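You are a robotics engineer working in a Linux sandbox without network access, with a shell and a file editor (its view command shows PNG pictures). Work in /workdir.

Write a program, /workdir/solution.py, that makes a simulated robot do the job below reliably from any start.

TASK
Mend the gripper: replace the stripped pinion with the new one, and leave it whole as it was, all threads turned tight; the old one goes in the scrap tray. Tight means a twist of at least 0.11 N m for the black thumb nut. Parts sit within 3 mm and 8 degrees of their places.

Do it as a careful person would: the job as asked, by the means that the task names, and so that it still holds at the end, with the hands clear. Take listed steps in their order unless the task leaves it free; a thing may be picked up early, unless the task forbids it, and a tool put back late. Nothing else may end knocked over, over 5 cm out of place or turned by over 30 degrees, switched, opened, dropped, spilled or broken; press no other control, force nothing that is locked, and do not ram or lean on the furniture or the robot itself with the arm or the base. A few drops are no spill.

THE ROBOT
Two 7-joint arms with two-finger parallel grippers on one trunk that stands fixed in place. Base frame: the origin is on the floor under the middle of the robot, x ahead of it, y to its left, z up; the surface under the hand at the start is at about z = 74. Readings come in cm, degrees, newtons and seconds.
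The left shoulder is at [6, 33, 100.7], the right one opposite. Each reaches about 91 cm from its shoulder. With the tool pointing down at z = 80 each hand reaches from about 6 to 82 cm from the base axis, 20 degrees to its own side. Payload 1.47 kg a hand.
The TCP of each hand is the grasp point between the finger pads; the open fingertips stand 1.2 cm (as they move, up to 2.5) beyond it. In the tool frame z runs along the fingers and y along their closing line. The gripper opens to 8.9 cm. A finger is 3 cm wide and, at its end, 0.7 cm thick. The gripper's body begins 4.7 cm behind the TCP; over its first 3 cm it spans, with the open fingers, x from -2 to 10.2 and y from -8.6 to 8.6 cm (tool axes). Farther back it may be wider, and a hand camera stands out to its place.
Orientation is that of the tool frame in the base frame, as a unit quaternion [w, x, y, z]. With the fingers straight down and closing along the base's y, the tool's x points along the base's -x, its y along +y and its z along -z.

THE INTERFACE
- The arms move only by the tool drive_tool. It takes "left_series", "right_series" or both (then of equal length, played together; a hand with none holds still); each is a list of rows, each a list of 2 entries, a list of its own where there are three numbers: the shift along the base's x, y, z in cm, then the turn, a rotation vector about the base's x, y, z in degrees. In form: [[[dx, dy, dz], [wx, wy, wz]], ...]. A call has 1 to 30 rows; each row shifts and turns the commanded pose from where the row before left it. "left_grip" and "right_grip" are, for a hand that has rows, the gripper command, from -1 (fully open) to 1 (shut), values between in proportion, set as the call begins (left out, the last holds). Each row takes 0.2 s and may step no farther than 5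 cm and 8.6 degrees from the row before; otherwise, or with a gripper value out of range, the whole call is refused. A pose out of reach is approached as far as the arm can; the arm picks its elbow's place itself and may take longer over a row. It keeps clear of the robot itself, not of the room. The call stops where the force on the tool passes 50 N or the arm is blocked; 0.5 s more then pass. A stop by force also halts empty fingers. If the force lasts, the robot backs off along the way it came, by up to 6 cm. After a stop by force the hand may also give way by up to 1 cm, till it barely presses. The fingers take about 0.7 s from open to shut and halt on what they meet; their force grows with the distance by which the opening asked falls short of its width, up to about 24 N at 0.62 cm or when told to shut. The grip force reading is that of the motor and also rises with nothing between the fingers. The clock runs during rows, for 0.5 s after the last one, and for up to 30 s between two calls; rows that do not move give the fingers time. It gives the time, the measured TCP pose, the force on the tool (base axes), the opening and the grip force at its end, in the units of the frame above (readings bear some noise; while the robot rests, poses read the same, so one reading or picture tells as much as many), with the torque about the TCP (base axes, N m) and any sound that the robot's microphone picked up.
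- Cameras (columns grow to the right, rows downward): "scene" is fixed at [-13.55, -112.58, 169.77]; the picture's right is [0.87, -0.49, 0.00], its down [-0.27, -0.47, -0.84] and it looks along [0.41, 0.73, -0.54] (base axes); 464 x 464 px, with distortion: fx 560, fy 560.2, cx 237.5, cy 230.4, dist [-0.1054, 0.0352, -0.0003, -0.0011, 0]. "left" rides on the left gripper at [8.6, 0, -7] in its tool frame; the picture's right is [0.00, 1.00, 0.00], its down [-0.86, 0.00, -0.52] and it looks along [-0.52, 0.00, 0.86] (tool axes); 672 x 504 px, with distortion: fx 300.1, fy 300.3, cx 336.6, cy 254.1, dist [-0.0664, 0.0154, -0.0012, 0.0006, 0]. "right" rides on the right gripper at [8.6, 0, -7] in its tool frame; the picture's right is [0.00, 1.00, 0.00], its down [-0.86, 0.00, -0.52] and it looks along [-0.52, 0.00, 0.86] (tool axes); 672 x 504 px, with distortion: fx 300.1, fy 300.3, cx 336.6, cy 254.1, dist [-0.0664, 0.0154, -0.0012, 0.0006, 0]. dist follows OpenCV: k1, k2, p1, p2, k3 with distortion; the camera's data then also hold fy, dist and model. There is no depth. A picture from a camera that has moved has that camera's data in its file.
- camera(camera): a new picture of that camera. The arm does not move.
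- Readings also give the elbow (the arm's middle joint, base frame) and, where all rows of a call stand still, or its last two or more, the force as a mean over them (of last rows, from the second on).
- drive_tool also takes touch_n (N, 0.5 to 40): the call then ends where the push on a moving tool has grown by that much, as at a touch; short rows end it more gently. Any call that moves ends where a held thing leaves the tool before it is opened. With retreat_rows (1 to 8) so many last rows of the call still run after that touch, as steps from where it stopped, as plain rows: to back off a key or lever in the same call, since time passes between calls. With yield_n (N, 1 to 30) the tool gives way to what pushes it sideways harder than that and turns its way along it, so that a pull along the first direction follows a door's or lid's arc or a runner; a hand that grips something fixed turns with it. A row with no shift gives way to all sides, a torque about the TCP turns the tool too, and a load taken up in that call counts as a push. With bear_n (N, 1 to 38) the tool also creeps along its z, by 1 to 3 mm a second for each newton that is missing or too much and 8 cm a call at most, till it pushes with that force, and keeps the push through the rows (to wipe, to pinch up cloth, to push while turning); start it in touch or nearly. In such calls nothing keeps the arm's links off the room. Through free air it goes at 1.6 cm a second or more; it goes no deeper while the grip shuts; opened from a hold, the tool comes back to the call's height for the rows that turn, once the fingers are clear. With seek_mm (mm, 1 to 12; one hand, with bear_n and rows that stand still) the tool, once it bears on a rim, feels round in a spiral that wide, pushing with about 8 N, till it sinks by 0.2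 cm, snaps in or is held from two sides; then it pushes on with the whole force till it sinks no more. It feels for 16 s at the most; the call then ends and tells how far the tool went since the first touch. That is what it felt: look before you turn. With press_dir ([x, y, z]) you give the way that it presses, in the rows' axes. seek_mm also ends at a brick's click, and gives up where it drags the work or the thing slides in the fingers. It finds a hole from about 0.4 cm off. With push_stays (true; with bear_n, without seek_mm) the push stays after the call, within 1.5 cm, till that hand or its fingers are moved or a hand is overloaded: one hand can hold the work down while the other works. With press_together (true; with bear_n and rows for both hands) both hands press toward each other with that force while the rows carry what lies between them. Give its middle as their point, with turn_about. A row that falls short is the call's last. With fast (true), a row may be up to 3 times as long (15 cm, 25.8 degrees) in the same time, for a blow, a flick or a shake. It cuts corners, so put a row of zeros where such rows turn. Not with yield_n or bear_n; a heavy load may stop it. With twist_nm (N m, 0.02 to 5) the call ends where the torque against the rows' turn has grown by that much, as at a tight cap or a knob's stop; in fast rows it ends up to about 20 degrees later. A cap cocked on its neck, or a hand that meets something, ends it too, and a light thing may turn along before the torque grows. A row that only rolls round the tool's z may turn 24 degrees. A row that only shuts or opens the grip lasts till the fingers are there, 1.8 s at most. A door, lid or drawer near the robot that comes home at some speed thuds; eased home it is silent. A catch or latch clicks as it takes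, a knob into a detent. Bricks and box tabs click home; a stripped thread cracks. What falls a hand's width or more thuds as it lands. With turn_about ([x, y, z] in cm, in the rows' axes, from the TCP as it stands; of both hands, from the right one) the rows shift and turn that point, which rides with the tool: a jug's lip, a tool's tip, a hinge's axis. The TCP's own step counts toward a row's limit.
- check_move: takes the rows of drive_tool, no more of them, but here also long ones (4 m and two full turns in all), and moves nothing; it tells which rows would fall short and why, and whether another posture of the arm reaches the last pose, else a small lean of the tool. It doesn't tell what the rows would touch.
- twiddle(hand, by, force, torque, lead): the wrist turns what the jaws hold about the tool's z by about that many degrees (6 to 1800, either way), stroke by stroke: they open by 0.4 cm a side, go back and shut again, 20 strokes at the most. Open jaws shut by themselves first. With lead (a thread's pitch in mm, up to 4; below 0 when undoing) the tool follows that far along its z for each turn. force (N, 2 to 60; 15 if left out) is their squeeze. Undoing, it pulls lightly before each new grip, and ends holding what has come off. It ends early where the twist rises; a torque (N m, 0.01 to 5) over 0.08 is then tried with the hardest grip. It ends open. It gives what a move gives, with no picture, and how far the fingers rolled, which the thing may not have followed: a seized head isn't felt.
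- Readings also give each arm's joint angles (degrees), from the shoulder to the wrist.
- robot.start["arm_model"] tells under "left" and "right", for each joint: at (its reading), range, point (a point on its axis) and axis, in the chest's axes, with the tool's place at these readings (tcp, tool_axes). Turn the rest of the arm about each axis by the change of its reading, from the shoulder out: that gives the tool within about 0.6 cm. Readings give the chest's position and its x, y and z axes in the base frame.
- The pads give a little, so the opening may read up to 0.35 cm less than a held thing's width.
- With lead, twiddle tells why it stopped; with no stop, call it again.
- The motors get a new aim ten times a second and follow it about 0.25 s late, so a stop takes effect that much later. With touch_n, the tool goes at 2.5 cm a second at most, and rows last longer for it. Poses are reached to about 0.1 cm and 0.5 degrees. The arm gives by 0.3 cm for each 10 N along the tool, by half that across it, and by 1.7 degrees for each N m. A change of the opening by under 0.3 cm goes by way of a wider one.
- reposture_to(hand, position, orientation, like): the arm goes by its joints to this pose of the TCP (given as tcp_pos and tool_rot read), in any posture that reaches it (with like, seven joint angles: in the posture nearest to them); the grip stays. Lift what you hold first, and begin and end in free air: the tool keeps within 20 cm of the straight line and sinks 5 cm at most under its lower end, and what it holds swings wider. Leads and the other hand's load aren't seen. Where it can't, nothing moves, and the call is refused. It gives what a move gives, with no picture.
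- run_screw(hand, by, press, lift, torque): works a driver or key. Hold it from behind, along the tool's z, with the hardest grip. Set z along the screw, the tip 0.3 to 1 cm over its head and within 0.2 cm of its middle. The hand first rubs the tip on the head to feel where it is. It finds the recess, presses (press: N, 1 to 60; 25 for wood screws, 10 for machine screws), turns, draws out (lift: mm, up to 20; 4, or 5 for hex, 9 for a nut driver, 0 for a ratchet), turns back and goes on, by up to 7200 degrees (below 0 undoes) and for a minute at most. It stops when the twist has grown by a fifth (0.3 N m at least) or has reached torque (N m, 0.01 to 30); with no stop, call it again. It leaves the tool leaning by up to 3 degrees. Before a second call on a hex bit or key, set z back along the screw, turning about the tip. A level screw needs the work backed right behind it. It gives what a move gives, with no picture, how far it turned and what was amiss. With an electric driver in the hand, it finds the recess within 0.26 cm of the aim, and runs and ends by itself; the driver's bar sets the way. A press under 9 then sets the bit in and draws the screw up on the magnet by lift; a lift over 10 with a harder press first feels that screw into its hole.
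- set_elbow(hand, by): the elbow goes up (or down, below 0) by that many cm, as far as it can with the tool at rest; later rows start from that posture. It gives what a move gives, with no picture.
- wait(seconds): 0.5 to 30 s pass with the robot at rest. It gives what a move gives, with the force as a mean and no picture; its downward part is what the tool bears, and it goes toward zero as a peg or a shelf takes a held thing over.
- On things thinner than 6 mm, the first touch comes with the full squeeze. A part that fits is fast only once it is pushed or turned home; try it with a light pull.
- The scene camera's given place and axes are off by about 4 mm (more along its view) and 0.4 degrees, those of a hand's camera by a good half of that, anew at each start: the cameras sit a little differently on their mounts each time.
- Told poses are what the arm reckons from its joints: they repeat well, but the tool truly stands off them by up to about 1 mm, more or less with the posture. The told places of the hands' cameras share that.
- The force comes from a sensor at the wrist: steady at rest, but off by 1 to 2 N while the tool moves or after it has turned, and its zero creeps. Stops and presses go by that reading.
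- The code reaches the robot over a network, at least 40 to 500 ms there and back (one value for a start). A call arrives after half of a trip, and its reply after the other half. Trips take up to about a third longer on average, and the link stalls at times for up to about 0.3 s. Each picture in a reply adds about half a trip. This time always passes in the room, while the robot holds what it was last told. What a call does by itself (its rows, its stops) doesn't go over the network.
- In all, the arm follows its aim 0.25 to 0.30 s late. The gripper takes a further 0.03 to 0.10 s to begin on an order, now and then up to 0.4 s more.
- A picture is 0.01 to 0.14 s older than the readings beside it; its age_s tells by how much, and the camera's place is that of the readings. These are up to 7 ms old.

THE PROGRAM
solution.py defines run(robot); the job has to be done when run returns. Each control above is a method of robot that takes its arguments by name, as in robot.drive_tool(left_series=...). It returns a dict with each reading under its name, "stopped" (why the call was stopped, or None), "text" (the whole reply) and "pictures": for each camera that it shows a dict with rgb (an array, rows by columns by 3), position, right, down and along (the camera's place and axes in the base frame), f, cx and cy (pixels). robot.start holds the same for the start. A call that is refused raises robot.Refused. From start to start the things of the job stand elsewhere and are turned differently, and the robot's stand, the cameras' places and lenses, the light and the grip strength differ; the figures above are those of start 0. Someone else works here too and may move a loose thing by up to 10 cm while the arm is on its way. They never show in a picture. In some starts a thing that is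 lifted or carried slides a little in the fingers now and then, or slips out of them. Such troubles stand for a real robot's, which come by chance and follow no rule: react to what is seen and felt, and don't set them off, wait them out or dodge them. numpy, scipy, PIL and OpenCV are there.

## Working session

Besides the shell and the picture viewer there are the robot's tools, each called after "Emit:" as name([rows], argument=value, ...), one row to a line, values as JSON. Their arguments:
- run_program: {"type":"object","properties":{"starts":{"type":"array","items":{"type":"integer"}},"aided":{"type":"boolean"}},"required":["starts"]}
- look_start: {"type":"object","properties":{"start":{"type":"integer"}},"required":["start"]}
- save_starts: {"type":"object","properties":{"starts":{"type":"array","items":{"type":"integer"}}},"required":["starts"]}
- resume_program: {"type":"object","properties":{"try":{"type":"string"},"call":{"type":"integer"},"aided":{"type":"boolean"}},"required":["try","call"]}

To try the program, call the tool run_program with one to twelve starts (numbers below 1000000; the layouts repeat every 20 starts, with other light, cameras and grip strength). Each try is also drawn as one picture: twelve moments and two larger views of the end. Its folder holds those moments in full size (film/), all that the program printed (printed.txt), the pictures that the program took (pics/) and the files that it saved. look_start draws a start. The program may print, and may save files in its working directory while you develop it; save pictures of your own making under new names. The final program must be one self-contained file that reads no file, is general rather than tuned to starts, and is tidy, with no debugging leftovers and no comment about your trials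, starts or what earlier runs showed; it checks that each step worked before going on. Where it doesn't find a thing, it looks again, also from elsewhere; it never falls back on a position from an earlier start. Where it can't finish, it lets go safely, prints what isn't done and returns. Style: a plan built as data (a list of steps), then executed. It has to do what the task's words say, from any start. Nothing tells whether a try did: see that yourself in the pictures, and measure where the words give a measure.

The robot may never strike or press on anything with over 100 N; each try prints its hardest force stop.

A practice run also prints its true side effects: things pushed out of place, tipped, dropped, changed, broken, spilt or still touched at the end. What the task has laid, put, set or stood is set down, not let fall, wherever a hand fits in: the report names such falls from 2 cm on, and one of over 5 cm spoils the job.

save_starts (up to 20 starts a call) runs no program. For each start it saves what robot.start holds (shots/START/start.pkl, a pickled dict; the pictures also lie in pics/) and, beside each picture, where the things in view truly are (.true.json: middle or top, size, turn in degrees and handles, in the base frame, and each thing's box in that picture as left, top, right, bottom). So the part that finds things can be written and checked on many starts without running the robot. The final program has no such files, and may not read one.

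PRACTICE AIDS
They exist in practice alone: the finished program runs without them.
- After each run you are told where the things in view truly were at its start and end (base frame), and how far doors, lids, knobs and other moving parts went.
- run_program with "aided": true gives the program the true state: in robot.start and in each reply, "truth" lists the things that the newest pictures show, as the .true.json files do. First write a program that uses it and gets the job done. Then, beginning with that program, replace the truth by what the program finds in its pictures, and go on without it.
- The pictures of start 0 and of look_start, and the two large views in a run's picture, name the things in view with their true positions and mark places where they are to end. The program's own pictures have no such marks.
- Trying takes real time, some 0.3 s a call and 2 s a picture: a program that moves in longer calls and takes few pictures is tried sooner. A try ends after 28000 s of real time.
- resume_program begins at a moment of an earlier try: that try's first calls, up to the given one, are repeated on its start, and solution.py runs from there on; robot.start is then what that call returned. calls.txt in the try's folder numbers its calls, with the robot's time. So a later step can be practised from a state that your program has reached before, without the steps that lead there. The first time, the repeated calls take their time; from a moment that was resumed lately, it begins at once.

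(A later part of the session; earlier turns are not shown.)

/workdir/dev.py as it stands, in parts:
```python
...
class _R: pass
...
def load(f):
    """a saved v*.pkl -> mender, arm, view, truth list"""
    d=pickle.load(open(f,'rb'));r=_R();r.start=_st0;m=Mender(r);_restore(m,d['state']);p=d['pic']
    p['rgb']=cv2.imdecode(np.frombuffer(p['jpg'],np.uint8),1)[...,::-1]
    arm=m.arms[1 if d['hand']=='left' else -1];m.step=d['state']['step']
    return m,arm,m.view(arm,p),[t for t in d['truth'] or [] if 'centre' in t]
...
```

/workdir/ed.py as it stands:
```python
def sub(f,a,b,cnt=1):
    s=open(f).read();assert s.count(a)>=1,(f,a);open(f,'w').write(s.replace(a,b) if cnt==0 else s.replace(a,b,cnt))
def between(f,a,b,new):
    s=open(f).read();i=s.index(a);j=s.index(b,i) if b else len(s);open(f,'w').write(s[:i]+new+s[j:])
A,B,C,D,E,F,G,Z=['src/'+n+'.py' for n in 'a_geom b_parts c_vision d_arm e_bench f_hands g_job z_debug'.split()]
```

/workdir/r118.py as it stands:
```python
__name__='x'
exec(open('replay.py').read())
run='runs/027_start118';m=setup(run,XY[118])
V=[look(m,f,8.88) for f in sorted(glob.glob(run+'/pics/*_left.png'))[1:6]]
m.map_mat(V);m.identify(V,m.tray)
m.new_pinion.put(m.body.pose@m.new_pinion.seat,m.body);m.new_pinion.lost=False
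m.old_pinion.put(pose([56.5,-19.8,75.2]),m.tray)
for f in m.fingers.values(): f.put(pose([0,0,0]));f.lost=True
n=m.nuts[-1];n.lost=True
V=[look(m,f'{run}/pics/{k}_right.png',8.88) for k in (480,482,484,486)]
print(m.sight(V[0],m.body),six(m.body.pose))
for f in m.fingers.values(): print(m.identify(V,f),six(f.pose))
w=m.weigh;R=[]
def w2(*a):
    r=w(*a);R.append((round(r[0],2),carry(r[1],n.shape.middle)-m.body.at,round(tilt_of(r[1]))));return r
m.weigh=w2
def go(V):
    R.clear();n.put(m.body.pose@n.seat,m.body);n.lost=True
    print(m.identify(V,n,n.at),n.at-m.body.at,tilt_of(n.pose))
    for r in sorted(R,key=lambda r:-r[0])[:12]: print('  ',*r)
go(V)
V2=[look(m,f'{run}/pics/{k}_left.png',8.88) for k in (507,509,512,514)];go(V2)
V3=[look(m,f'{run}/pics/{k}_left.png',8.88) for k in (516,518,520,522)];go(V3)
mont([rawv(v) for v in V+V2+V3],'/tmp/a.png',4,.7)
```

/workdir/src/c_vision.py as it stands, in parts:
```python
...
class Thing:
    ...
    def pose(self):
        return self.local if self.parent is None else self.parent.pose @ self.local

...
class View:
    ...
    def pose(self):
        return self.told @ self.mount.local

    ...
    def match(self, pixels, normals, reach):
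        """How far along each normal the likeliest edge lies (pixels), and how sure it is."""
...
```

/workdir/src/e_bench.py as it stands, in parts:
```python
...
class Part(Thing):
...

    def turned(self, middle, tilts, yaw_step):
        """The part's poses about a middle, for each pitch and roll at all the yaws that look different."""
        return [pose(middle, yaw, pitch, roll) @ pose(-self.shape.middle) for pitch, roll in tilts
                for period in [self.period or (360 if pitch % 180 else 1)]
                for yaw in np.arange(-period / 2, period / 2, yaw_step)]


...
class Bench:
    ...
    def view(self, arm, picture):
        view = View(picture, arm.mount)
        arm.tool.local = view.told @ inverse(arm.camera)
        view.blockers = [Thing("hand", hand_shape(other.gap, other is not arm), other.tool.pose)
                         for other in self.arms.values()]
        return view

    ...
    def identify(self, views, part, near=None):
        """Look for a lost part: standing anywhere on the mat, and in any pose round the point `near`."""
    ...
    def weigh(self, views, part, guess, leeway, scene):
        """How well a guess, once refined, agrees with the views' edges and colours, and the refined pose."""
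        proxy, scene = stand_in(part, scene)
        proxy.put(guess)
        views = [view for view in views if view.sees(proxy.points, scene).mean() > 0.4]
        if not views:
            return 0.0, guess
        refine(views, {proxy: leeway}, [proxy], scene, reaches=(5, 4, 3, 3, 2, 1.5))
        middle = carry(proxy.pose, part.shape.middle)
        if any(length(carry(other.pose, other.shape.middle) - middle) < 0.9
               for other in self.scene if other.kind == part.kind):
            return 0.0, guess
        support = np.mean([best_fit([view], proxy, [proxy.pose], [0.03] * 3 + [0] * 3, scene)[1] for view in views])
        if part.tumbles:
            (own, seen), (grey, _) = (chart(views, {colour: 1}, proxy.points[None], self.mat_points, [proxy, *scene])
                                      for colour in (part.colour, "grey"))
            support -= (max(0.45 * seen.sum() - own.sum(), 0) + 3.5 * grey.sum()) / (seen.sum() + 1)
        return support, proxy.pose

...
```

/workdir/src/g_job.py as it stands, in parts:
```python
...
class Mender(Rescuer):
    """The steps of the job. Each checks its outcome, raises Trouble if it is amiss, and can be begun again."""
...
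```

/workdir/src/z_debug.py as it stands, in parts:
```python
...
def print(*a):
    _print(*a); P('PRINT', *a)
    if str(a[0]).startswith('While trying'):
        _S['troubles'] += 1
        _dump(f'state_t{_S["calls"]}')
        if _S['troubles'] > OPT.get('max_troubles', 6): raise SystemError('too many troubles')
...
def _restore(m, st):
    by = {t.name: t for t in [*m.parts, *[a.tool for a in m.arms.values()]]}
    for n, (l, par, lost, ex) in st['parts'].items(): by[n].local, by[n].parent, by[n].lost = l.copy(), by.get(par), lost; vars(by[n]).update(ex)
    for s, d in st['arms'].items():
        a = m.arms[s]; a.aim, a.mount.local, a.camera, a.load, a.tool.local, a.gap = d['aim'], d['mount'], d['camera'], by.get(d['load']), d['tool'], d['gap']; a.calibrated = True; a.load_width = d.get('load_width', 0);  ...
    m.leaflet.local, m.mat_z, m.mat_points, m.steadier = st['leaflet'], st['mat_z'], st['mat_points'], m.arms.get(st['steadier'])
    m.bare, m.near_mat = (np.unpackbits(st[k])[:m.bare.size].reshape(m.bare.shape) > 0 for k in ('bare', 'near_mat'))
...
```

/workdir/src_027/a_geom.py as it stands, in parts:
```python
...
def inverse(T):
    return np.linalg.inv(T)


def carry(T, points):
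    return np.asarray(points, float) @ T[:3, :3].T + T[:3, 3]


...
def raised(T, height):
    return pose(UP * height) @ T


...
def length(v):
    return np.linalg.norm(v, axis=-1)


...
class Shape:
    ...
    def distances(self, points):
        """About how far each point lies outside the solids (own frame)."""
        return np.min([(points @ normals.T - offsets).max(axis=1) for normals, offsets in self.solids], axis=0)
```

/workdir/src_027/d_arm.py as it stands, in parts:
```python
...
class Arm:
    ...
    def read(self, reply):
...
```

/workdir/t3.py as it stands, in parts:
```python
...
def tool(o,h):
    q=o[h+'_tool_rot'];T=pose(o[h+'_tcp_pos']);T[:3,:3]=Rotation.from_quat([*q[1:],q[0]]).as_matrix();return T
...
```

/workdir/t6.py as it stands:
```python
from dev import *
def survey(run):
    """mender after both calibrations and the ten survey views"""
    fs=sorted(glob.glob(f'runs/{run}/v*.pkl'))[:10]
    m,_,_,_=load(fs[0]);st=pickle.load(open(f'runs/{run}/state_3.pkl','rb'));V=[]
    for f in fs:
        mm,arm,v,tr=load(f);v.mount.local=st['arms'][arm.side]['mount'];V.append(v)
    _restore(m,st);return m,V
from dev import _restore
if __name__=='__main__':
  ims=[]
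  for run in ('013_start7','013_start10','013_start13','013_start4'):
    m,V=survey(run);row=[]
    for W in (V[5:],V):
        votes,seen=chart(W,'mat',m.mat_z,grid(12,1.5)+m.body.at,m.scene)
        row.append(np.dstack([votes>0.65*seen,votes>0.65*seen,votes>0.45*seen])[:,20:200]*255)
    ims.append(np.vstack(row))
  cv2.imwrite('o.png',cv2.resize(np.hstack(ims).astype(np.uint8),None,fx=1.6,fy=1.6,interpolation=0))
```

View /tmp/a.png

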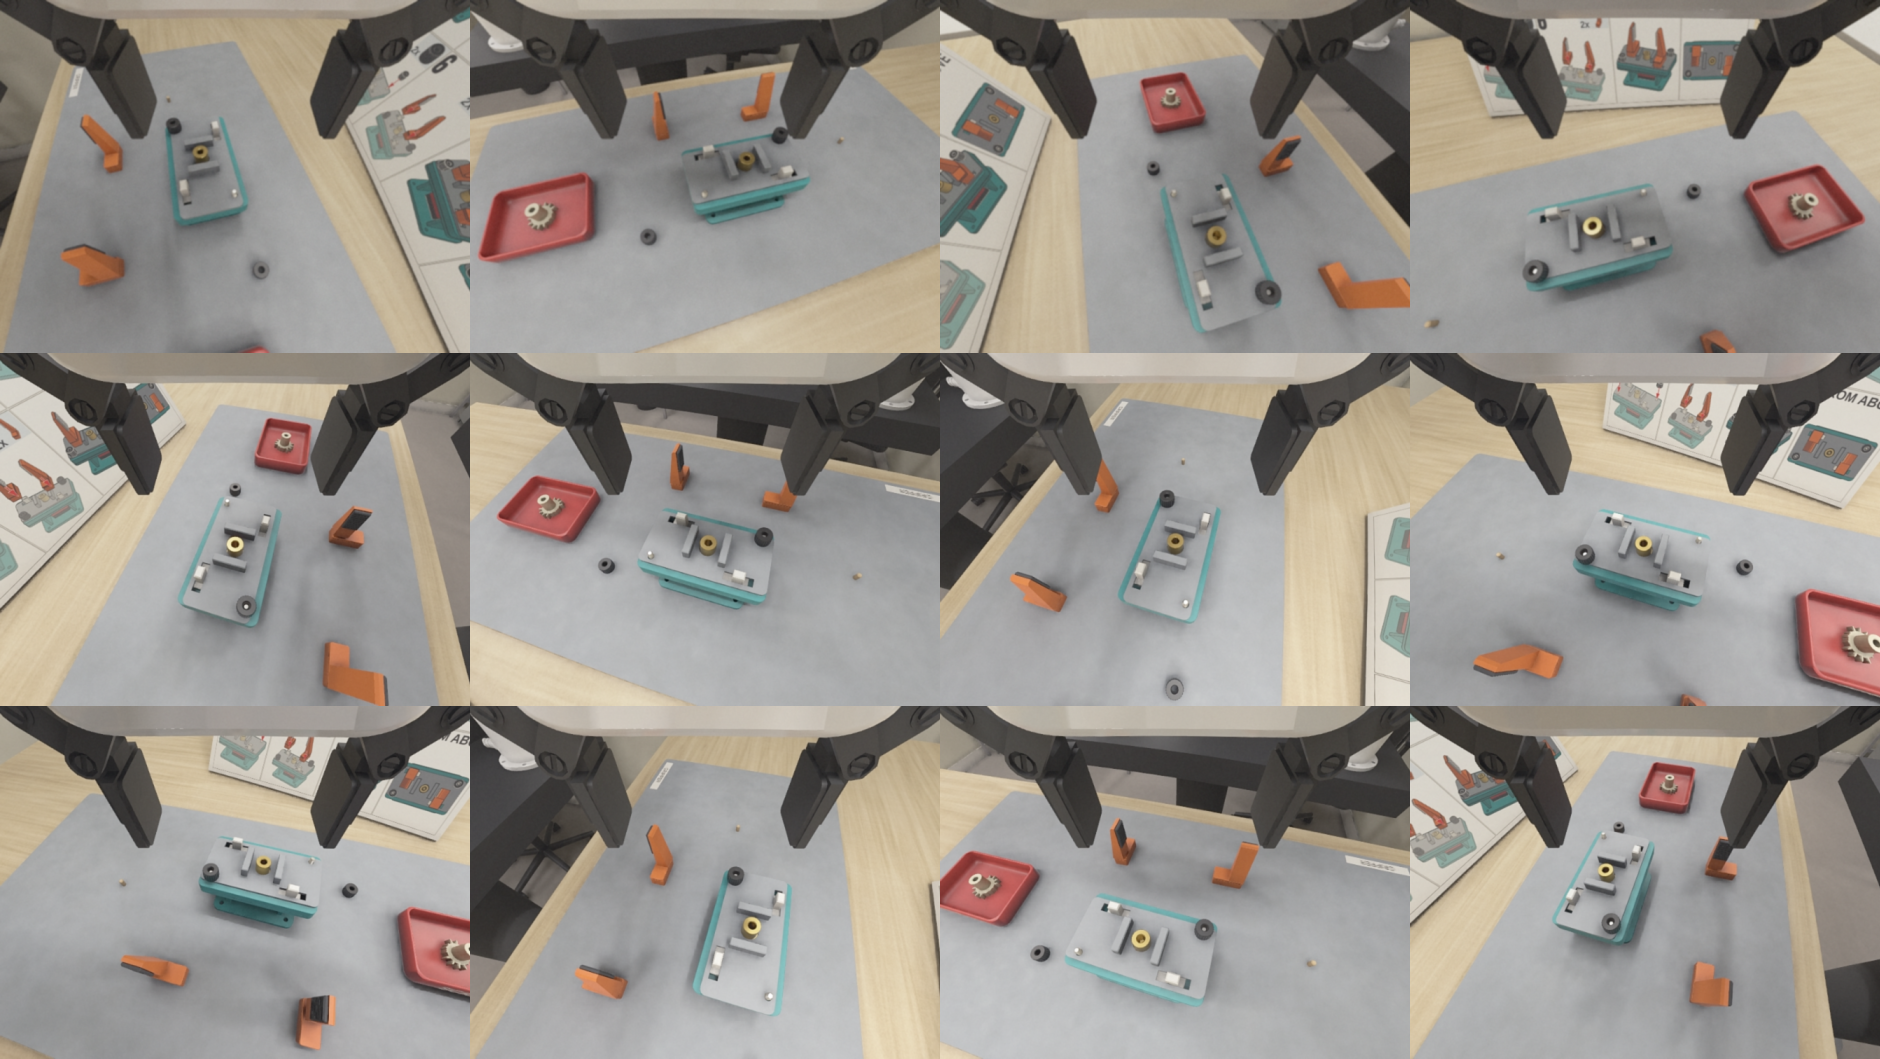

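```bash
cd /workdir && python3 - <<'EOF'
from ed import *
sub(E,'''        middle = carry(proxy.pose, part.shape.middle)
        if any(length(carry(other.pose, other.shape.middle) - middle) < 0.9
               for other in self.scene if other.kind == part.kind):
            return 0.0, guess
''','''        if any(part.clashes(proxy.pose, other) for other in self.parts if not other.lost and other.parent is not part):
            return 0.0, guess
''')
sub(E,'''    def turned(self, middle, tilts, yaw_step):
''','''    def clashes(self, T, other):
        """Whether the part, at this pose, would take up the room of the other one."""
        within = inverse(other.pose) @ T
        twin = other.kind == self.kind and length(carry(within, self.shape.middle) - other.shape.middle) < 0.9
        return twin or np.mean(other.shape.distances(carry(within, self.shape.skin)) < 0) > 0.3

    def turned(self, middle, tilts, yaw_step):
''')
EOF
python3 r118.py | grep -v "^   0\.[0-4]"; cat > regress.py <<'EOF'
exec(open('dev.py').read())
import re
def cases(runs):
    for run in sorted(sum([glob.glob(f'runs/{r}_*') for r in runs],[])):
        L=open(run+'/log.txt').read().splitlines();cams=[];step=0
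        for l in L:
            if m:=re.match(r'#(\d+) camera',l): cams.append(int(m[1]))
            if m:=re.match(r'=== STEP (\d+)',l): step=int(m[1])
            if (m:=re.match(r'\s+identify (.*?) (True|False) (True|False) \[(.*?)\]',l)) and step>2: yield run,cams[-4:],m[1],m[2]=='True',np.array(m[4].split(),float)
def one(c):
    run,ks,name,ok,old=c
    m,arm,v,T=load(f'{run}/v{ks[-1]:04d}.pkl');V=[]
    for k in ks:
        p=pickle.load(open(f'{run}/v{k:04d}.pkl','rb'))['pic'];p['rgb']=cv2.imdecode(np.frombuffer(p['jpg'],np.uint8),1)[...,::-1];V.append(m.view(arm,p))
    part=[p for p in m.parts if p.name==name][0];part.lost=True;at=part.at if length((part.at-arm.tool.at)[:2])<6 else arm.tool.at
    r=m.identify(V,part,at);d=length(carry(part.pose,part.shape.middle)-carry(pose(old[:3],*old[3:]),part.shape.middle))
    key=dict(body='gripper body',finger='gripper finger',nut='nut',cover='cover').get(part.kind,name)
    e=min([length(carry(part.pose,part.shape.middle)-t['centre']) for t in T if key in t['name']],default=-1)
    return (r==ok and (not r or d<.3) and (not r or e<.8)),f'{run[5:]} {ks[-1]} {name} was {ok} now {r} moved {d:.2f} err {e:.2f}'
if __name__=='__main__':
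    from multiprocessing import Pool
    R=Pool(os.cpu_count()).map(one,list(cases(sys.argv[1:])),1)
    print(len(R),'cases',sum(r[0] for r in R),'same');[print(r[1]) for r in R if not r[0]]
EOF
nproc; OMP_NUM_THREADS=1 timeout 560 python3 regress.py 024 025 026
```

```text
True [58.78  3.1  74.77 -1.23 -0.01 -0.04]
True [ 47.39  10.86  74.83 -90.26   0.25   0.21]
True [  47.59   -4.37   74.81 -178.61    0.13    0.22]
True [  3.15 -11.36   0.05] 0.17269447909119337
   0.69 [  3.15 -11.36   0.64] 0
   0.69 [  3.15 -11.36   0.64] 0
   0.69 [  3.15 -11.36   0.65] 2
   0.69 [  3.15 -11.36   0.66] 1
   0.63 [  3.16 -11.39   0.59] 176
False [ 2.2  -4.84  5.4 ] 0.0423605194685207
   0.51 [  3.14 -11.25   0.61] 2
   0.51 [  3.14 -11.25   0.61] 2
   0.51 [  3.14 -11.25   0.61] 2
   0.5 [  3.13 -11.25   0.62] 0
   0.5 [  3.13 -11.25   0.62] 0
True [  3.13 -11.27   0.02] 0.06677190178455743
   0.67 [  3.13 -11.27   0.61] 0
   0.67 [  3.13 -11.27   0.61] 0
   0.67 [  3.13 -11.27   0.62] 1
   0.66 [  3.12 -11.27   0.62] 1
   0.63 [  3.17 -11.43   0.1 ] 143
   0.59 [  3.17 -11.16   0.43] 148
   0.53 [  3.23 -11.39   0.11] 143
2
Still running in the background as job /tmp/bash_jobs.1000/b98760e33cc2 (pid 10049).
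```

```bash
cd /workdir && OMP_NUM_THREADS=1 timeout 200 python3 - <<'EOF'
__name__='x'
exec(open('regress.py').read())
n=0;W=[]
for run,ks,name,ok,old in cases(['015','021','023','024','025','026']):
    if not ok: continue
    r=_R();r.start=_st0
    if n==0: m=Mender(r)
    _restore(m,pickle.load(open(f'{run}/v{ks[-1]:04d}.pkl','rb'))['state']);n+=1
    part=[p for p in m.parts if p.name==name][0];part.lost=True;T=pose(old[:3],*old[3:])
    w=max((np.mean(o.shape.distances(carry(inverse(o.pose)@T,part.shape.skin))<0),o.name) for o in m.parts if not o.lost and o.parent is not part)
    W.append((round(w[0],2),w[1],run[5:],name))
print(n,sorted(W)[::-1][:6])
m=Mender(r);m.body.lost=False
for part in m.parts:
    if part.parent: print(part.name,max((round(np.mean(o.shape.distances(carry(inverse(o.pose)@raised(part.pose,-.1),part.shape.skin))<0),2),o.name) for o in m.parts if not o.lost and o is not part))
EOF
timeout 200 python3 mock.py 015_start5 2>&1 | tail -3 | cut -c1-300
```

```text
193 [(np.float64(0.78), 'left finger', '015_start17', 'right finger'), (np.float64(0.61), 'gripper body', '023_start58', 'cover'), (np.float64(0.61), 'gripper body', '023_start58', 'cover'), (np.float64(0.58), 'gripper body', '023_start58', 'cover'), (np.float64(0.24), 'scrap tray', '021_start34', 'left nut'), (np.float64(0.22), 'scrap tray', '021_start34', 'left nut')]
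cover (np.float64(0.07), 'gripper body')
stripped pinion (np.float64(0.23), 'gripper body')
left rack (np.float64(0.15), 'gripper body')
right rack (np.float64(0.15), 'gripper body')
left nut (np.float64(0.12), 'cover')
right nut (np.float64(0.12), 'cover')
left finger (np.float64(0.02), 'cover')
right finger (np.float64(0.02), 'cover')
While trying to fit and tighten the right nut: the right nut has not taken the thread: it needs turning over
While trying to fit and tighten the right nut: the right nut has not taken the thread: it needs turning over
015_start5 True 912 [('left fing', -11, 8, -180, 0.1), ('right fin', -11, -8, 90, 0.1), ('right nut', -11, -15, 90, 0.1), ('left nut', -16, 13, -90, 0.1), ('cover', -15, -23, -180, 0.5), ('left nut', -16, 13, -90, 0.1), ('left nut', -11, 30, -90, 1.3), ('right nut', -11, -15, 90, 0.1), ('right nut',
```

```bash
cd /workdir && sed -i 's/self.shape.skin)) < 0) > 0.3/self.shape.skin)) < 0) > 0.4/' src/e_bench.py && python3 build.py final && awk 'length>120' solution.py; python3 build.py max_troubles=8 && cp -r src src_028
```

```text
1797 lines
1904 lines
```

Emit:
run_program(starts=[124,125,126,127,128,129,130,131,132,133,134,135], aided=false)

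```text
start 124: the program ran to its end; ended at 1045 s after 526 calls; force stops 0; side effects: none; picture: runs/028_start124/film.png
truly, at the start (base frame, cm): new pinion middle [51.4, 23.0, 76.0], turned 118.0 degrees; grey gear cover middle [43.0, 8.0, 80.6], turned -90.0 degrees; white toothed rack middle [41.1, 6.7, 80.2], turned -90.0 degrees; orange gripper finger middle [42.3, 4.6, 83.7], turned -90.0 degrees; black thumb nut middle [45.3, 3.2, 80.8], turned -90.0 degrees; orange gripper finger middle [43.7, 11.4, 83.7], turned 90.0 degrees; black thumb nut middle [40.7, 12.8, 80.8], turned -90.0 degrees; stripped pinion middle [43.0, 7.9, 80.2], turned -90.0 degrees; scrap tray top [54.6, 6.9, 75.2], turned 105.0 degrees; teal gripper body middle [43.0, 8.0, 77.8], turned -90.0 degrees; grey work mat middle [39.5, 8.0, 74.9], turned -90.0 degrees; scrap tray middle [54.6, 6.9, 75.9], turned 105.0 degrees
truly, at the end (base frame, cm): new pinion middle [43.1, 8.0, 80.2], turned 91.0 degrees; grey gear cover middle [43.1, 8.0, 80.6], turned -88.0 degrees; white toothed rack middle [41.2, 6.7, 80.2], turned -88.0 degrees; white toothed rack middle [44.9, 9.3, 80.2], turned 91.0 degrees; orange gripper finger middle [42.4, 4.6, 83.7], turned -88.0 degrees; black thumb nut middle [45.5, 3.3, 80.8], turned -75.0 degrees; orange gripper finger middle [43.7, 11.4, 83.7], turned 91.0 degrees; black thumb nut middle [40.7, 12.8, 80.8], turned -47.0 degrees; stripped pinion middle [54.7, 6.8, 76.4], turned -64.0 degrees; scrap tray top [54.6, 7.0, 75.2], turned 105.0 degrees; teal gripper body middle [43.1, 8.0, 77.8], turned -88.0 degrees; grey work mat middle [39.5, 8.1, 74.9], turned -90.0 degrees
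The gripper is mended and the stripped pinion is in the scrap tray.

start 125: the program ran to its end; ended at 1117 s after 534 calls; force stops 0; side effects: none; picture: runs/028_start125/film.png
truly, at the start (base frame, cm): new pinion middle [57.3, 17.5, 76.0], turned 34.0 degrees; grey gear cover middle [58.0, 8.0, 80.6], turned -90.0 degrees; orange gripper finger middle [57.3, 4.6, 83.7], turned -90.0 degrees; black thumb nut middle [60.3, 3.2, 80.8], turned -90.0 degrees; orange gripper finger middle [58.7, 11.4, 83.7], turned 90.0 degrees; black thumb nut middle [55.7, 12.8, 80.8], turned -90.0 degrees; stripped pinion middle [58.0, 7.9, 80.2], turned -90.0 degrees; scrap tray top [56.5, -14.5, 75.2], turned -90.0 degrees; scrap tray middle [56.5, -14.5, 75.9], turned -90.0 degrees; teal gripper body middle [58.0, 8.0, 77.8], turned -90.0 degrees; grey work mat middle [54.5, 8.0, 74.9], turned -90.0 degrees
truly, at the end (base frame, cm): new pinion middle [58.2, 7.7, 80.2], turned 38.0 degrees; grey gear cover middle [58.2, 7.7, 80.6], turned -90.0 degrees; white toothed rack middle [56.3, 6.4, 80.2], turned -90.0 degrees; white toothed rack middle [60.1, 9.0, 80.2], turned 90.0 degrees; orange gripper finger middle [57.4, 4.2, 83.7], turned -91.0 degrees; black thumb nut middle [60.5, 2.9, 80.8], turned -96.0 degrees; orange gripper finger middle [58.9, 11.1, 83.7], turned 89.0 degrees; black thumb nut middle [55.9, 12.5, 80.8], turned -118.0 degrees; stripped pinion middle [56.5, -14.3, 76.4], turned -105.0 degrees; scrap tray top [56.5, -14.4, 75.2], turned -90.0 degrees; scrap tray middle [56.5, -14.4, 75.9], turned -90.0 degrees
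The gripper is mended and the stripped pinion is in the scrap tray.

start 126: the program ran to its end; ended at 1132 s after 598 calls; force stops 0; side effects: none; picture: runs/028_start126/film.png
truly, at the start (base frame, cm): new pinion middle [55.7, 6.1, 76.0], turned 82.0 degrees; grey gear cover middle [48.0, 8.0, 80.6], turned -90.0 degrees; white toothed rack middle [46.1, 6.7, 80.2], turned -90.0 degrees; white toothed rack middle [49.8, 9.3, 80.2], turned 90.0 degrees; orange gripper finger middle [47.3, 4.6, 83.7], turned -90.0 degrees; black thumb nut middle [50.3, 3.2, 80.8], turned -90.0 degrees; orange gripper finger middle [48.7, 11.4, 83.7], turned 90.0 degrees; black thumb nut middle [45.7, 12.8, 80.8], turned -90.0 degrees; stripped pinion middle [48.0, 7.9, 80.2], turned -90.0 degrees; scrap tray top [50.7, -4.3, 75.2], turned -178.0 degrees; teal gripper body middle [48.0, 8.0, 77.8], turned -90.0 degrees; grey work mat middle [44.5, 8.0, 74.9], turned -90.0 degrees; scrap tray middle [50.7, -4.3, 75.9], turned -178.0 degrees
truly, at the end (base frame, cm): new pinion middle [48.2, 8.1, 80.2], turned -34.0 degrees; grey gear cover middle [48.3, 8.1, 80.6], turned -92.0 degrees; white toothed rack middle [46.3, 6.7, 80.2], turned -91.0 degrees; white toothed rack middle [50.2, 9.4, 80.2], turned 89.0 degrees; orange gripper finger middle [47.4, 4.5, 83.7], turned -92.0 degrees; black thumb nut middle [50.4, 3.2, 80.8], turned -144.0 degrees; orange gripper finger middle [49.2, 11.5, 83.7], turned 88.0 degrees; black thumb nut middle [46.1, 12.9, 80.8], turned -65.0 degrees; stripped pinion middle [50.4, -4.4, 76.4], turned -98.0 degrees; scrap tray top [50.7, -4.3, 75.2], turned -178.0 degrees; teal gripper body middle [48.2,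 8.0, 77.8], turned -91.0 degrees; grey work mat middle [44.5, 8.0, 74.9], turned -90.0 degrees
The gripper is mended and the stripped pinion is in the scrap tray.

start 127: the program ran to its end; ended at 1158 s after 595 calls; force stops 0; side effects: none; picture: runs/028_start127/film.png
truly, at the start (base frame, cm): new pinion middle [50.5, 8.1, 76.0], turned -146.0 degrees; grey gear cover middle [58.0, 3.0, 80.6], turned -90.0 degrees; orange gripper finger middle [57.3, -0.4, 83.7], turned -90.0 degrees; black thumb nut middle [60.3, -1.8, 80.8], turned -90.0 degrees; orange gripper finger middle [58.7, 6.4, 83.7], turned 90.0 degrees; black thumb nut middle [55.7, 7.8, 80.8], turned -90.0 degrees; stripped pinion middle [58.0, 2.9, 80.2], turned -90.0 degrees; scrap tray top [68.6, -4.2, 75.2], turned 89.0 degrees; teal gripper body middle [58.0, 3.0, 77.8], turned -90.0 degrees; grey work mat middle [54.5, 3.0, 74.9], turned -90.0 degrees; scrap tray middle [68.6, -4.2, 75.9], turned 89.0 degrees
truly, at the end (base frame, cm): new pinion middle [59.0, 2.7, 80.2], turned -91.0 degrees; grey gear cover middle [59.0, 2.7, 80.6], turned -91.0 degrees; white toothed rack middle [57.1, 1.5, 80.2], turned -91.0 degrees; white toothed rack middle [60.9, 4.0, 80.2], turned 89.0 degrees; orange gripper finger middle [58.2, -0.7, 83.7], turned -92.0 degrees; black thumb nut middle [61.1, -2.2, 80.8], turned -151.0 degrees; orange gripper finger middle [59.8, 6.1, 83.7], turned 88.0 degrees; black thumb nut middle [56.7, 7.6, 80.8], turned -154.0 degrees; stripped pinion middle [68.5, -4.0, 76.4], turned -125.0 degrees; scrap tray top [68.6, -4.2, 75.2], turned 89.0 degrees
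The gripper is mended and the stripped pinion is in the scrap tray.

start 128: the program ran to its end; ended at 1011 s after 543 calls; force stops 0; side effects: none; picture: runs/028_start128/film.png
truly, at the start (base frame, cm): new pinion middle [49.2, 17.8, 76.0], turned 174.0 degrees; grey gear cover middle [48.0, 8.0, 80.6], turned -90.0 degrees; orange gripper finger middle [47.3, 4.6, 83.7], turned -90.0 degrees; black thumb nut middle [50.3, 3.2, 80.8], turned -90.0 degrees; orange gripper finger middle [48.7, 11.4, 83.7], turned 90.0 degrees; black thumb nut middle [45.7, 12.8, 80.8], turned -90.0 degrees; stripped pinion middle [48.0, 7.9, 80.2], turned -90.0 degrees; scrap tray top [46.5, -14.5, 75.2], turned -90.0 degrees; scrap tray middle [46.5, -14.5, 75.9], turned -90.0 degrees; teal gripper body middle [48.0, 8.0, 77.8], turned -90.0 degrees; grey work mat middle [44.5, 8.0, 74.9], turned -90.0 degrees
truly, at the end (base frame, cm): new pinion middle [47.9, 8.1, 80.2], turned 168.0 degrees; grey gear cover middle [47.9, 8.1, 80.6], turned -91.0 degrees; white toothed rack middle [46.0, 6.7, 80.2], turned -91.0 degrees; white toothed rack middle [49.8, 9.3, 80.2], turned 89.0 degrees; orange gripper finger middle [47.1, 4.6, 83.7], turned -91.0 degrees; black thumb nut middle [50.2, 3.2, 80.8], turned -154.0 degrees; orange gripper finger middle [48.7, 11.5, 83.7], turned 89.0 degrees; black thumb nut middle [45.7, 12.9, 80.8], turned -53.0 degrees; stripped pinion middle [46.6, -14.7, 76.4], turned -100.0 degrees; scrap tray top [46.5, -14.4, 75.2], turned -90.0 degrees; scrap tray middle [46.5, -14.4, 75.9], turned -90.0 degrees; teal gripper body middle [47.9, 8.0, 77.8], turned -91.0 degrees; grey work mat middle [44.5, 8.1, 74.9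], turned -90.0 degrees
The gripper is mended and the stripped pinion is in the scrap tray.

start 129: the program ran to its end; ended at 1385 s after 621 calls; force stops 0; side effects: none; picture: runs/028_start129/film.png
truly, at the start (base frame, cm): new pinion middle [32.8, 20.6, 76.0], turned 5.0 degrees; grey gear cover middle [43.0, 13.0, 80.6], turned -90.0 degrees; white toothed rack middle [41.1, 11.7, 80.2], turned -90.0 degrees; orange gripper finger middle [42.3, 9.6, 83.7], turned -90.0 degrees; black thumb nut middle [45.3, 8.2, 80.8], turned -90.0 degrees; orange gripper finger middle [43.7, 16.4, 83.7], turned 90.0 degrees; black thumb nut middle [40.7, 17.8, 80.8], turned -90.0 degrees; stripped pinion middle [43.0, 12.9, 80.2], turned -90.0 degrees; scrap tray top [41.5, -9.5, 75.2], turned -90.0 degrees; scrap tray middle [41.5, -9.5, 75.9], turned -90.0 degrees; teal gripper body middle [43.0, 13.0, 77.8], turned -90.0 degrees; grey work mat middle [39.5, 13.0, 74.9], turned -90.0 degrees
truly, at the end (base frame, cm): new pinion middle [42.6, 12.9, 80.2], turned 13.0 degrees; grey gear cover middle [42.6, 12.9, 80.6], turned -92.0 degrees; white toothed rack middle [40.7, 11.6, 80.2], turned -92.0 degrees; white toothed rack middle [44.5, 14.1, 80.2], turned 88.0 degrees; orange gripper finger middle [41.7, 9.5, 83.7], turned -92.0 degrees; black thumb nut middle [44.7, 8.0, 80.8], turned 178.0 degrees; orange gripper finger middle [43.4, 16.2, 83.7], turned 87.0 degrees; black thumb nut middle [40.4, 17.7, 80.8], turned -157.0 degrees; stripped pinion middle [41.5, -9.7, 76.4], turned -103.0 degrees; scrap tray top [41.5, -9.5, 75.2], turned -90.0 degrees; scrap tray middle [41.5, -9.5, 75.9], turned -90.0 degrees; teal gripper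 body middle [42.6, 12.8, 77.8], turned -92.0 degrees; grey work mat middle [39.5, 13.0, 74.9], turned -90.0 degrees
The gripper is mended and the stripped pinion is in the scrap tray.

start 130: the program ran to its end; ended at 1054 s after 548 calls; force stops 0; side effects: none; picture: runs/028_start130/film.png
truly, at the start (base frame, cm): new pinion middle [46.0, -5.5, 76.0], turned 75.0 degrees; grey gear cover middle [53.0, -2.0, 80.6], turned -90.0 degrees; white toothed rack middle [51.2, -3.3, 80.2], turned -90.0 degrees; orange gripper finger middle [52.3, -5.4, 83.7], turned -90.0 degrees; black thumb nut middle [55.3, -6.8, 80.8], turned -90.0 degrees; orange gripper finger middle [53.7, 1.4, 83.7], turned 90.0 degrees; black thumb nut middle [50.7, 2.8, 80.8], turned -90.0 degrees; stripped pinion middle [53.0, -2.1, 80.2], turned -90.0 degrees; scrap tray top [51.5, -24.5, 75.2], turned -90.0 degrees; scrap tray middle [51.5, -24.5, 75.9], turned -90.0 degrees; teal gripper body middle [53.0, -2.0, 77.8], turned -90.0 degrees; grey work mat middle [49.5, -2.0, 74.9], turned -90.0 degrees; gripper leaflet middle [78.9, -6.6, 87.3], turned -89.0 degrees
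truly, at the end (base frame, cm): new pinion middle [52.8, -2.1, 80.2], turned 10.0 degrees; grey gear cover middle [52.9, -2.1, 80.6], turned -91.0 degrees; white toothed rack middle [51.0, -3.2, 80.2], turned -90.0 degrees; white toothed rack middle [54.7, -0.8, 80.2], turned 90.0 degrees; orange gripper finger middle [52.1, -5.3, 83.7], turned -91.0 degrees; black thumb nut middle [55.1, -6.9, 80.8], turned 2.0 degrees; orange gripper finger middle [53.7, 1.3, 83.7], turned 89.0 degrees; black thumb nut middle [50.6, 2.7, 80.8], turned -128.0 degrees; stripped pinion middle [51.5, -24.3, 76.4], turned -94.0 degrees; scrap tray top [51.5, -24.5, 75.2], turned -90.0 degrees; scrap tray middle [51.5, -24.5, 75.9], turned -90.0 degrees
The gripper is mended and the stripped pinion is in the scrap tray.

start 131: the program ran to its end; ended at 1322 s after 647 calls; force stops 0; side effects: none; picture: runs/028_start131/film.png
truly, at the start (base frame, cm): new pinion middle [50.5, 3.4, 76.0], turned 32.0 degrees; grey gear cover middle [43.0, 3.0, 80.6], turned -90.0 degrees; white toothed rack middle [41.2, 1.7, 80.2], turned -90.0 degrees; orange gripper finger middle [42.3, -0.4, 83.7], turned -90.0 degrees; black thumb nut middle [45.3, -1.8, 80.8], turned -90.0 degrees; orange gripper finger middle [43.7, 6.4, 83.7], turned 90.0 degrees; black thumb nut middle [40.7, 7.8, 80.8], turned -90.0 degrees; stripped pinion middle [43.0, 2.9, 80.2], turned -90.0 degrees; scrap tray top [31.0, 9.8, 75.2], turned -92.0 degrees; teal gripper body middle [43.0, 3.0, 77.8], turned -90.0 degrees; grey work mat middle [39.5, 3.0, 74.9], turned -90.0 degrees; scrap tray middle [31.0, 9.8, 75.9], turned -92.0 degrees; gripper leaflet middle [74.6, 1.9, 87.3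], turned -71.0 degrees
truly, at the end (base frame, cm): new pinion middle [43.9, 3.0, 80.2], turned -88.0 degrees; grey gear cover middle [43.9, 3.0, 80.6], turned -90.0 degrees; white toothed rack middle [42.0, 1.5, 80.2], turned -89.0 degrees; white toothed rack middle [45.8, 4.3, 80.2], turned 90.0 degrees; orange gripper finger middle [43.2, -0.5, 83.7], turned -89.0 degrees; black thumb nut middle [46.2, -1.8, 80.8], turned -101.0 degrees; orange gripper finger middle [44.7, 6.4, 83.7], turned 90.0 degrees; black thumb nut middle [41.5, 7.8, 80.8], turned -74.0 degrees; stripped pinion middle [31.0, 9.7, 76.4], turned -95.0 degrees; scrap tray top [31.1, 9.8, 75.2], turned -92.0 degrees; scrap tray middle [31.1, 9.8, 75.9], turned -92.0 degrees; teal gripper body middle [43.9, 3.0, 77.8], turned -89.0 degrees
While trying to fit and tighten the right nut: the right nut is not where it was
The gripper is mended and the stripped pinion is in the scrap tray.

start 132: the program ran to its end; ended at 1166 s after 539 calls; force stops 0; side effects: none; picture: runs/028_start132/film.png
truly, at the start (base frame, cm): new pinion middle [48.3, 29.1, 76.0], turned -52.0 degrees; grey gear cover middle [48.0, 3.0, 80.6], turned -90.0 degrees; white toothed rack middle [46.2, 1.7, 80.2], turned -90.0 degrees; white toothed rack middle [49.8, 4.3, 80.2], turned 90.0 degrees; orange gripper finger middle [47.3, -0.4, 83.7], turned -90.0 degrees; black thumb nut middle [50.3, -1.8, 80.8], turned -90.0 degrees; orange gripper finger middle [48.7, 6.4, 83.7], turned 90.0 degrees; black thumb nut middle [45.7, 7.8, 80.8], turned -90.0 degrees; stripped pinion middle [48.0, 2.9, 80.2], turned -90.0 degrees; scrap tray top [36.2, 13.0, 75.2], turned -173.0 degrees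; teal gripper body middle [48.0, 3.0, 77.8], turned -90.0 degrees; grey work mat middle [44.5, 3.0, 74.9], turned -90.0 degrees; scrap tray middle [36.2, 13.0, 75.9], turned -173.0 degrees; gripper leaflet middle [79.6, 0.1, 87.3], turned -73.0 degrees
truly, at the end (base frame, cm): new pinion middle [48.0, 2.7, 80.2], turned -66.0 degrees; grey gear cover middle [48.0, 2.7, 80.6], turned -91.0 degrees; white toothed rack middle [46.1, 1.5, 80.2], turned -91.0 degrees; white toothed rack middle [49.9, 4.0, 80.2], turned 89.0 degrees; orange gripper finger middle [47.2, -0.6, 83.7], turned -91.0 degrees; black thumb nut middle [50.2, -2.1, 80.8], turned 156.0 degrees; orange gripper finger middle [48.8, 6.1, 83.7], turned 89.0 degrees; black thumb nut middle [45.8, 7.5, 80.8], turned -20.0 degrees; stripped pinion middle [36.5, 12.9, 76.4], turned -102.0 degrees; scrap tray top [36.3, 13.0, 75.2], turned -173.0 degrees; scrap tray middle [36.3, 13.0, 75.9], turned -173.0 degrees
The gripper is mended and the stripped pinion is in the scrap tray.

start 133: the program ran to its end; ended at 1018 s after 545 calls; force stops 0; side effects: none; picture: runs/028_start133/film.png
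truly, at the start (base frame, cm): new pinion middle [63.5, 2.3, 76.0], turned 154.0 degrees; grey gear cover middle [53.0, 8.0, 80.6], turned -90.0 degrees; orange gripper finger middle [52.3, 4.6, 83.7], turned -90.0 degrees; black thumb nut middle [55.3, 3.2, 80.8], turned -90.0 degrees; orange gripper finger middle [53.7, 11.4, 83.7], turned 90.0 degrees; black thumb nut middle [50.7, 12.8, 80.8], turned -90.0 degrees; stripped pinion middle [53.0, 7.9, 80.2], turned -90.0 degrees; scrap tray top [51.5, -14.5, 75.2], turned -90.0 degrees; teal gripper body middle [53.0, 8.0, 77.8], turned -90.0 degrees; grey work mat middle [49.5, 8.0, 74.9], turned -90.0 degrees; scrap tray middle [51.5, -14.5, 75.9], turned -90.0 degrees
truly, at the end (base frame, cm): new pinion middle [53.4, 7.8, 80.2], turned 141.0 degrees; grey gear cover middle [53.4, 7.8, 80.6], turned -92.0 degrees; white toothed rack middle [51.5, 6.6, 80.2], turned -92.0 degrees; white toothed rack middle [55.3, 9.2, 80.2], turned 88.0 degrees; orange gripper finger middle [52.6, 4.4, 83.7], turned -92.0 degrees; black thumb nut middle [55.5, 2.9, 80.8], turned -82.0 degrees; orange gripper finger middle [54.3, 11.3, 83.7], turned 88.0 degrees; black thumb nut middle [51.3, 12.7, 80.8], turned -53.0 degrees; stripped pinion middle [51.4, -14.5, 76.4], turned -99.0 degrees; scrap tray top [51.6, -14.5, 75.2], turned -90.0 degrees; scrap tray middle [51.6, -14.5, 75.9], turned -90.0 degrees; teal gripper body middle [53.4, 7.8, 77.8], turned -92.0 degrees; grey work mat middle [49.5, 8.0, 74.9], turned -90.0 degrees
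The gripper is mended and the stripped pinion is in the scrap tray.

start 134: the program ran to its end; ended at 1254 s after 598 calls; force stops 0; side effects: none; picture: runs/028_start134/film.png
truly, at the start (base frame, cm): new pinion middle [47.1, 34.1, 76.0], turned 76.0 degrees; grey gear cover middle [43.0, 13.0, 80.6], turned -90.0 degrees; white toothed rack middle [44.8, 14.3, 80.2], turned 90.0 degrees; orange gripper finger middle [42.3, 9.6, 83.7], turned -90.0 degrees; black thumb nut middle [45.3, 8.2, 80.8], turned -90.0 degrees; orange gripper finger middle [43.7, 16.4, 83.7], turned 90.0 degrees; black thumb nut middle [40.7, 17.8, 80.8], turned -90.0 degrees; stripped pinion middle [43.0, 12.9, 80.2], turned -90.0 degrees; scrap tray top [41.5, -9.5, 75.2], turned -90.0 degrees; scrap tray middle [41.5, -9.5, 75.9], turned -90.0 degrees; teal gripper body middle [43.0, 13.0, 77.8], turned -90.0 degrees; grey work mat middle [39.5, 13.0, 74.9], turned -90.0 degrees
truly, at the end (base frame, cm): new pinion middle [43.6, 12.9, 80.2], turned 44.0 degrees; grey gear cover middle [43.6, 12.9, 80.6], turned -92.0 degrees; white toothed rack middle [41.7, 11.5, 80.2], turned -91.0 degrees; white toothed rack middle [45.5, 14.3, 80.2], turned 88.0 degrees; orange gripper finger middle [42.7, 9.4, 83.7], turned -92.0 degrees; black thumb nut middle [45.7, 8.0, 80.8], turned -144.0 degrees; orange gripper finger middle [44.4, 16.4, 83.7], turned 90.0 degrees; black thumb nut middle [41.4, 17.7, 80.8], turned -137.0 degrees; stripped pinion middle [41.4, -9.5, 76.4], turned -93.0 degrees; scrap tray top [41.5, -9.5, 75.2], turned -90.0 degrees; scrap tray middle [41.5, -9.5, 75.9], turned -90.0 degrees; teal gripper body middle [43.5,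 12.9, 77.8], turned -92.0 degrees; grey work mat middle [39.5, 13.0, 74.9], turned -90.0 degrees
While trying to fit the new pinion: the pinion does not mesh evenly with the racks
The gripper is mended and the stripped pinion is in the scrap tray.

start 135: the program ran to its end; ended at 1180 s after 639 calls; force stops 0; side effects: none; picture: runs/028_start135/film.png
truly, at the start (base frame, cm): new pinion middle [48.5, 19.7, 76.0], turned -106.0 degrees; grey gear cover middle [43.0, -2.0, 80.6], turned -90.0 degrees; white toothed rack middle [41.2, -3.3, 80.2], turned -90.0 degrees; white toothed rack middle [44.8, -0.7, 80.2], turned 90.0 degrees; orange gripper finger middle [42.3, -5.4, 83.7], turned -90.0 degrees; black thumb nut middle [45.3, -6.8, 80.8], turned -90.0 degrees; orange gripper finger middle [43.7, 1.4, 83.7], turned 90.0 degrees; black thumb nut middle [40.7, 2.8, 80.8], turned -90.0 degrees; stripped pinion middle [43.0, -2.1, 80.2], turned -90.0 degrees; scrap tray top [41.5, -24.5, 75.2], turned -90.0 degrees; scrap tray middle [41.5, -24.5, 75.9], turned -90.0 degrees; teal gripper body middle [43.0, -2.0, 77.8], turned -90.0 degrees; grey work mat middle [39.5, -2.0, 74.9], turned -90.0 degrees; gripper leaflet middle [71.7, -7.7, 87.3], turned -81.0 degrees
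truly, at the end (base frame, cm): new pinion middle [43.1, -1.6, 80.2], turned -143.0 degrees; grey gear cover middle [43.1, -1.7, 80.6], turned -92.0 degrees; white toothed rack middle [41.2, -2.8, 80.2], turned -92.0 degrees; white toothed rack middle [45.0, -0.3, 80.2], turned 88.0 degrees; orange gripper finger middle [42.3, -5.0, 83.7], turned -93.0 degrees; black thumb nut middle [45.2, -6.5, 80.8], turned -101.0 degrees; orange gripper finger middle [44.0, 1.8, 83.7], turned 89.0 degrees; black thumb nut middle [41.0, 3.2, 80.8], turned -56.0 degrees; stripped pinion middle [41.3, -24.4, 76.4], turned -98.0 degrees; scrap tray top [41.6, -24.5, 75.2], turned -90.0 degrees; scrap tray middle [41.6, -24.5, 75.9], turned -90.0 degrees; teal gripper body middle [43.1, -1.6, 77.8], turned -92.0 degrees
While trying to fit the new pinion: the pinion does not mesh evenly with the racks
The gripper is mended and the stripped pinion is in the scrap tray.
```

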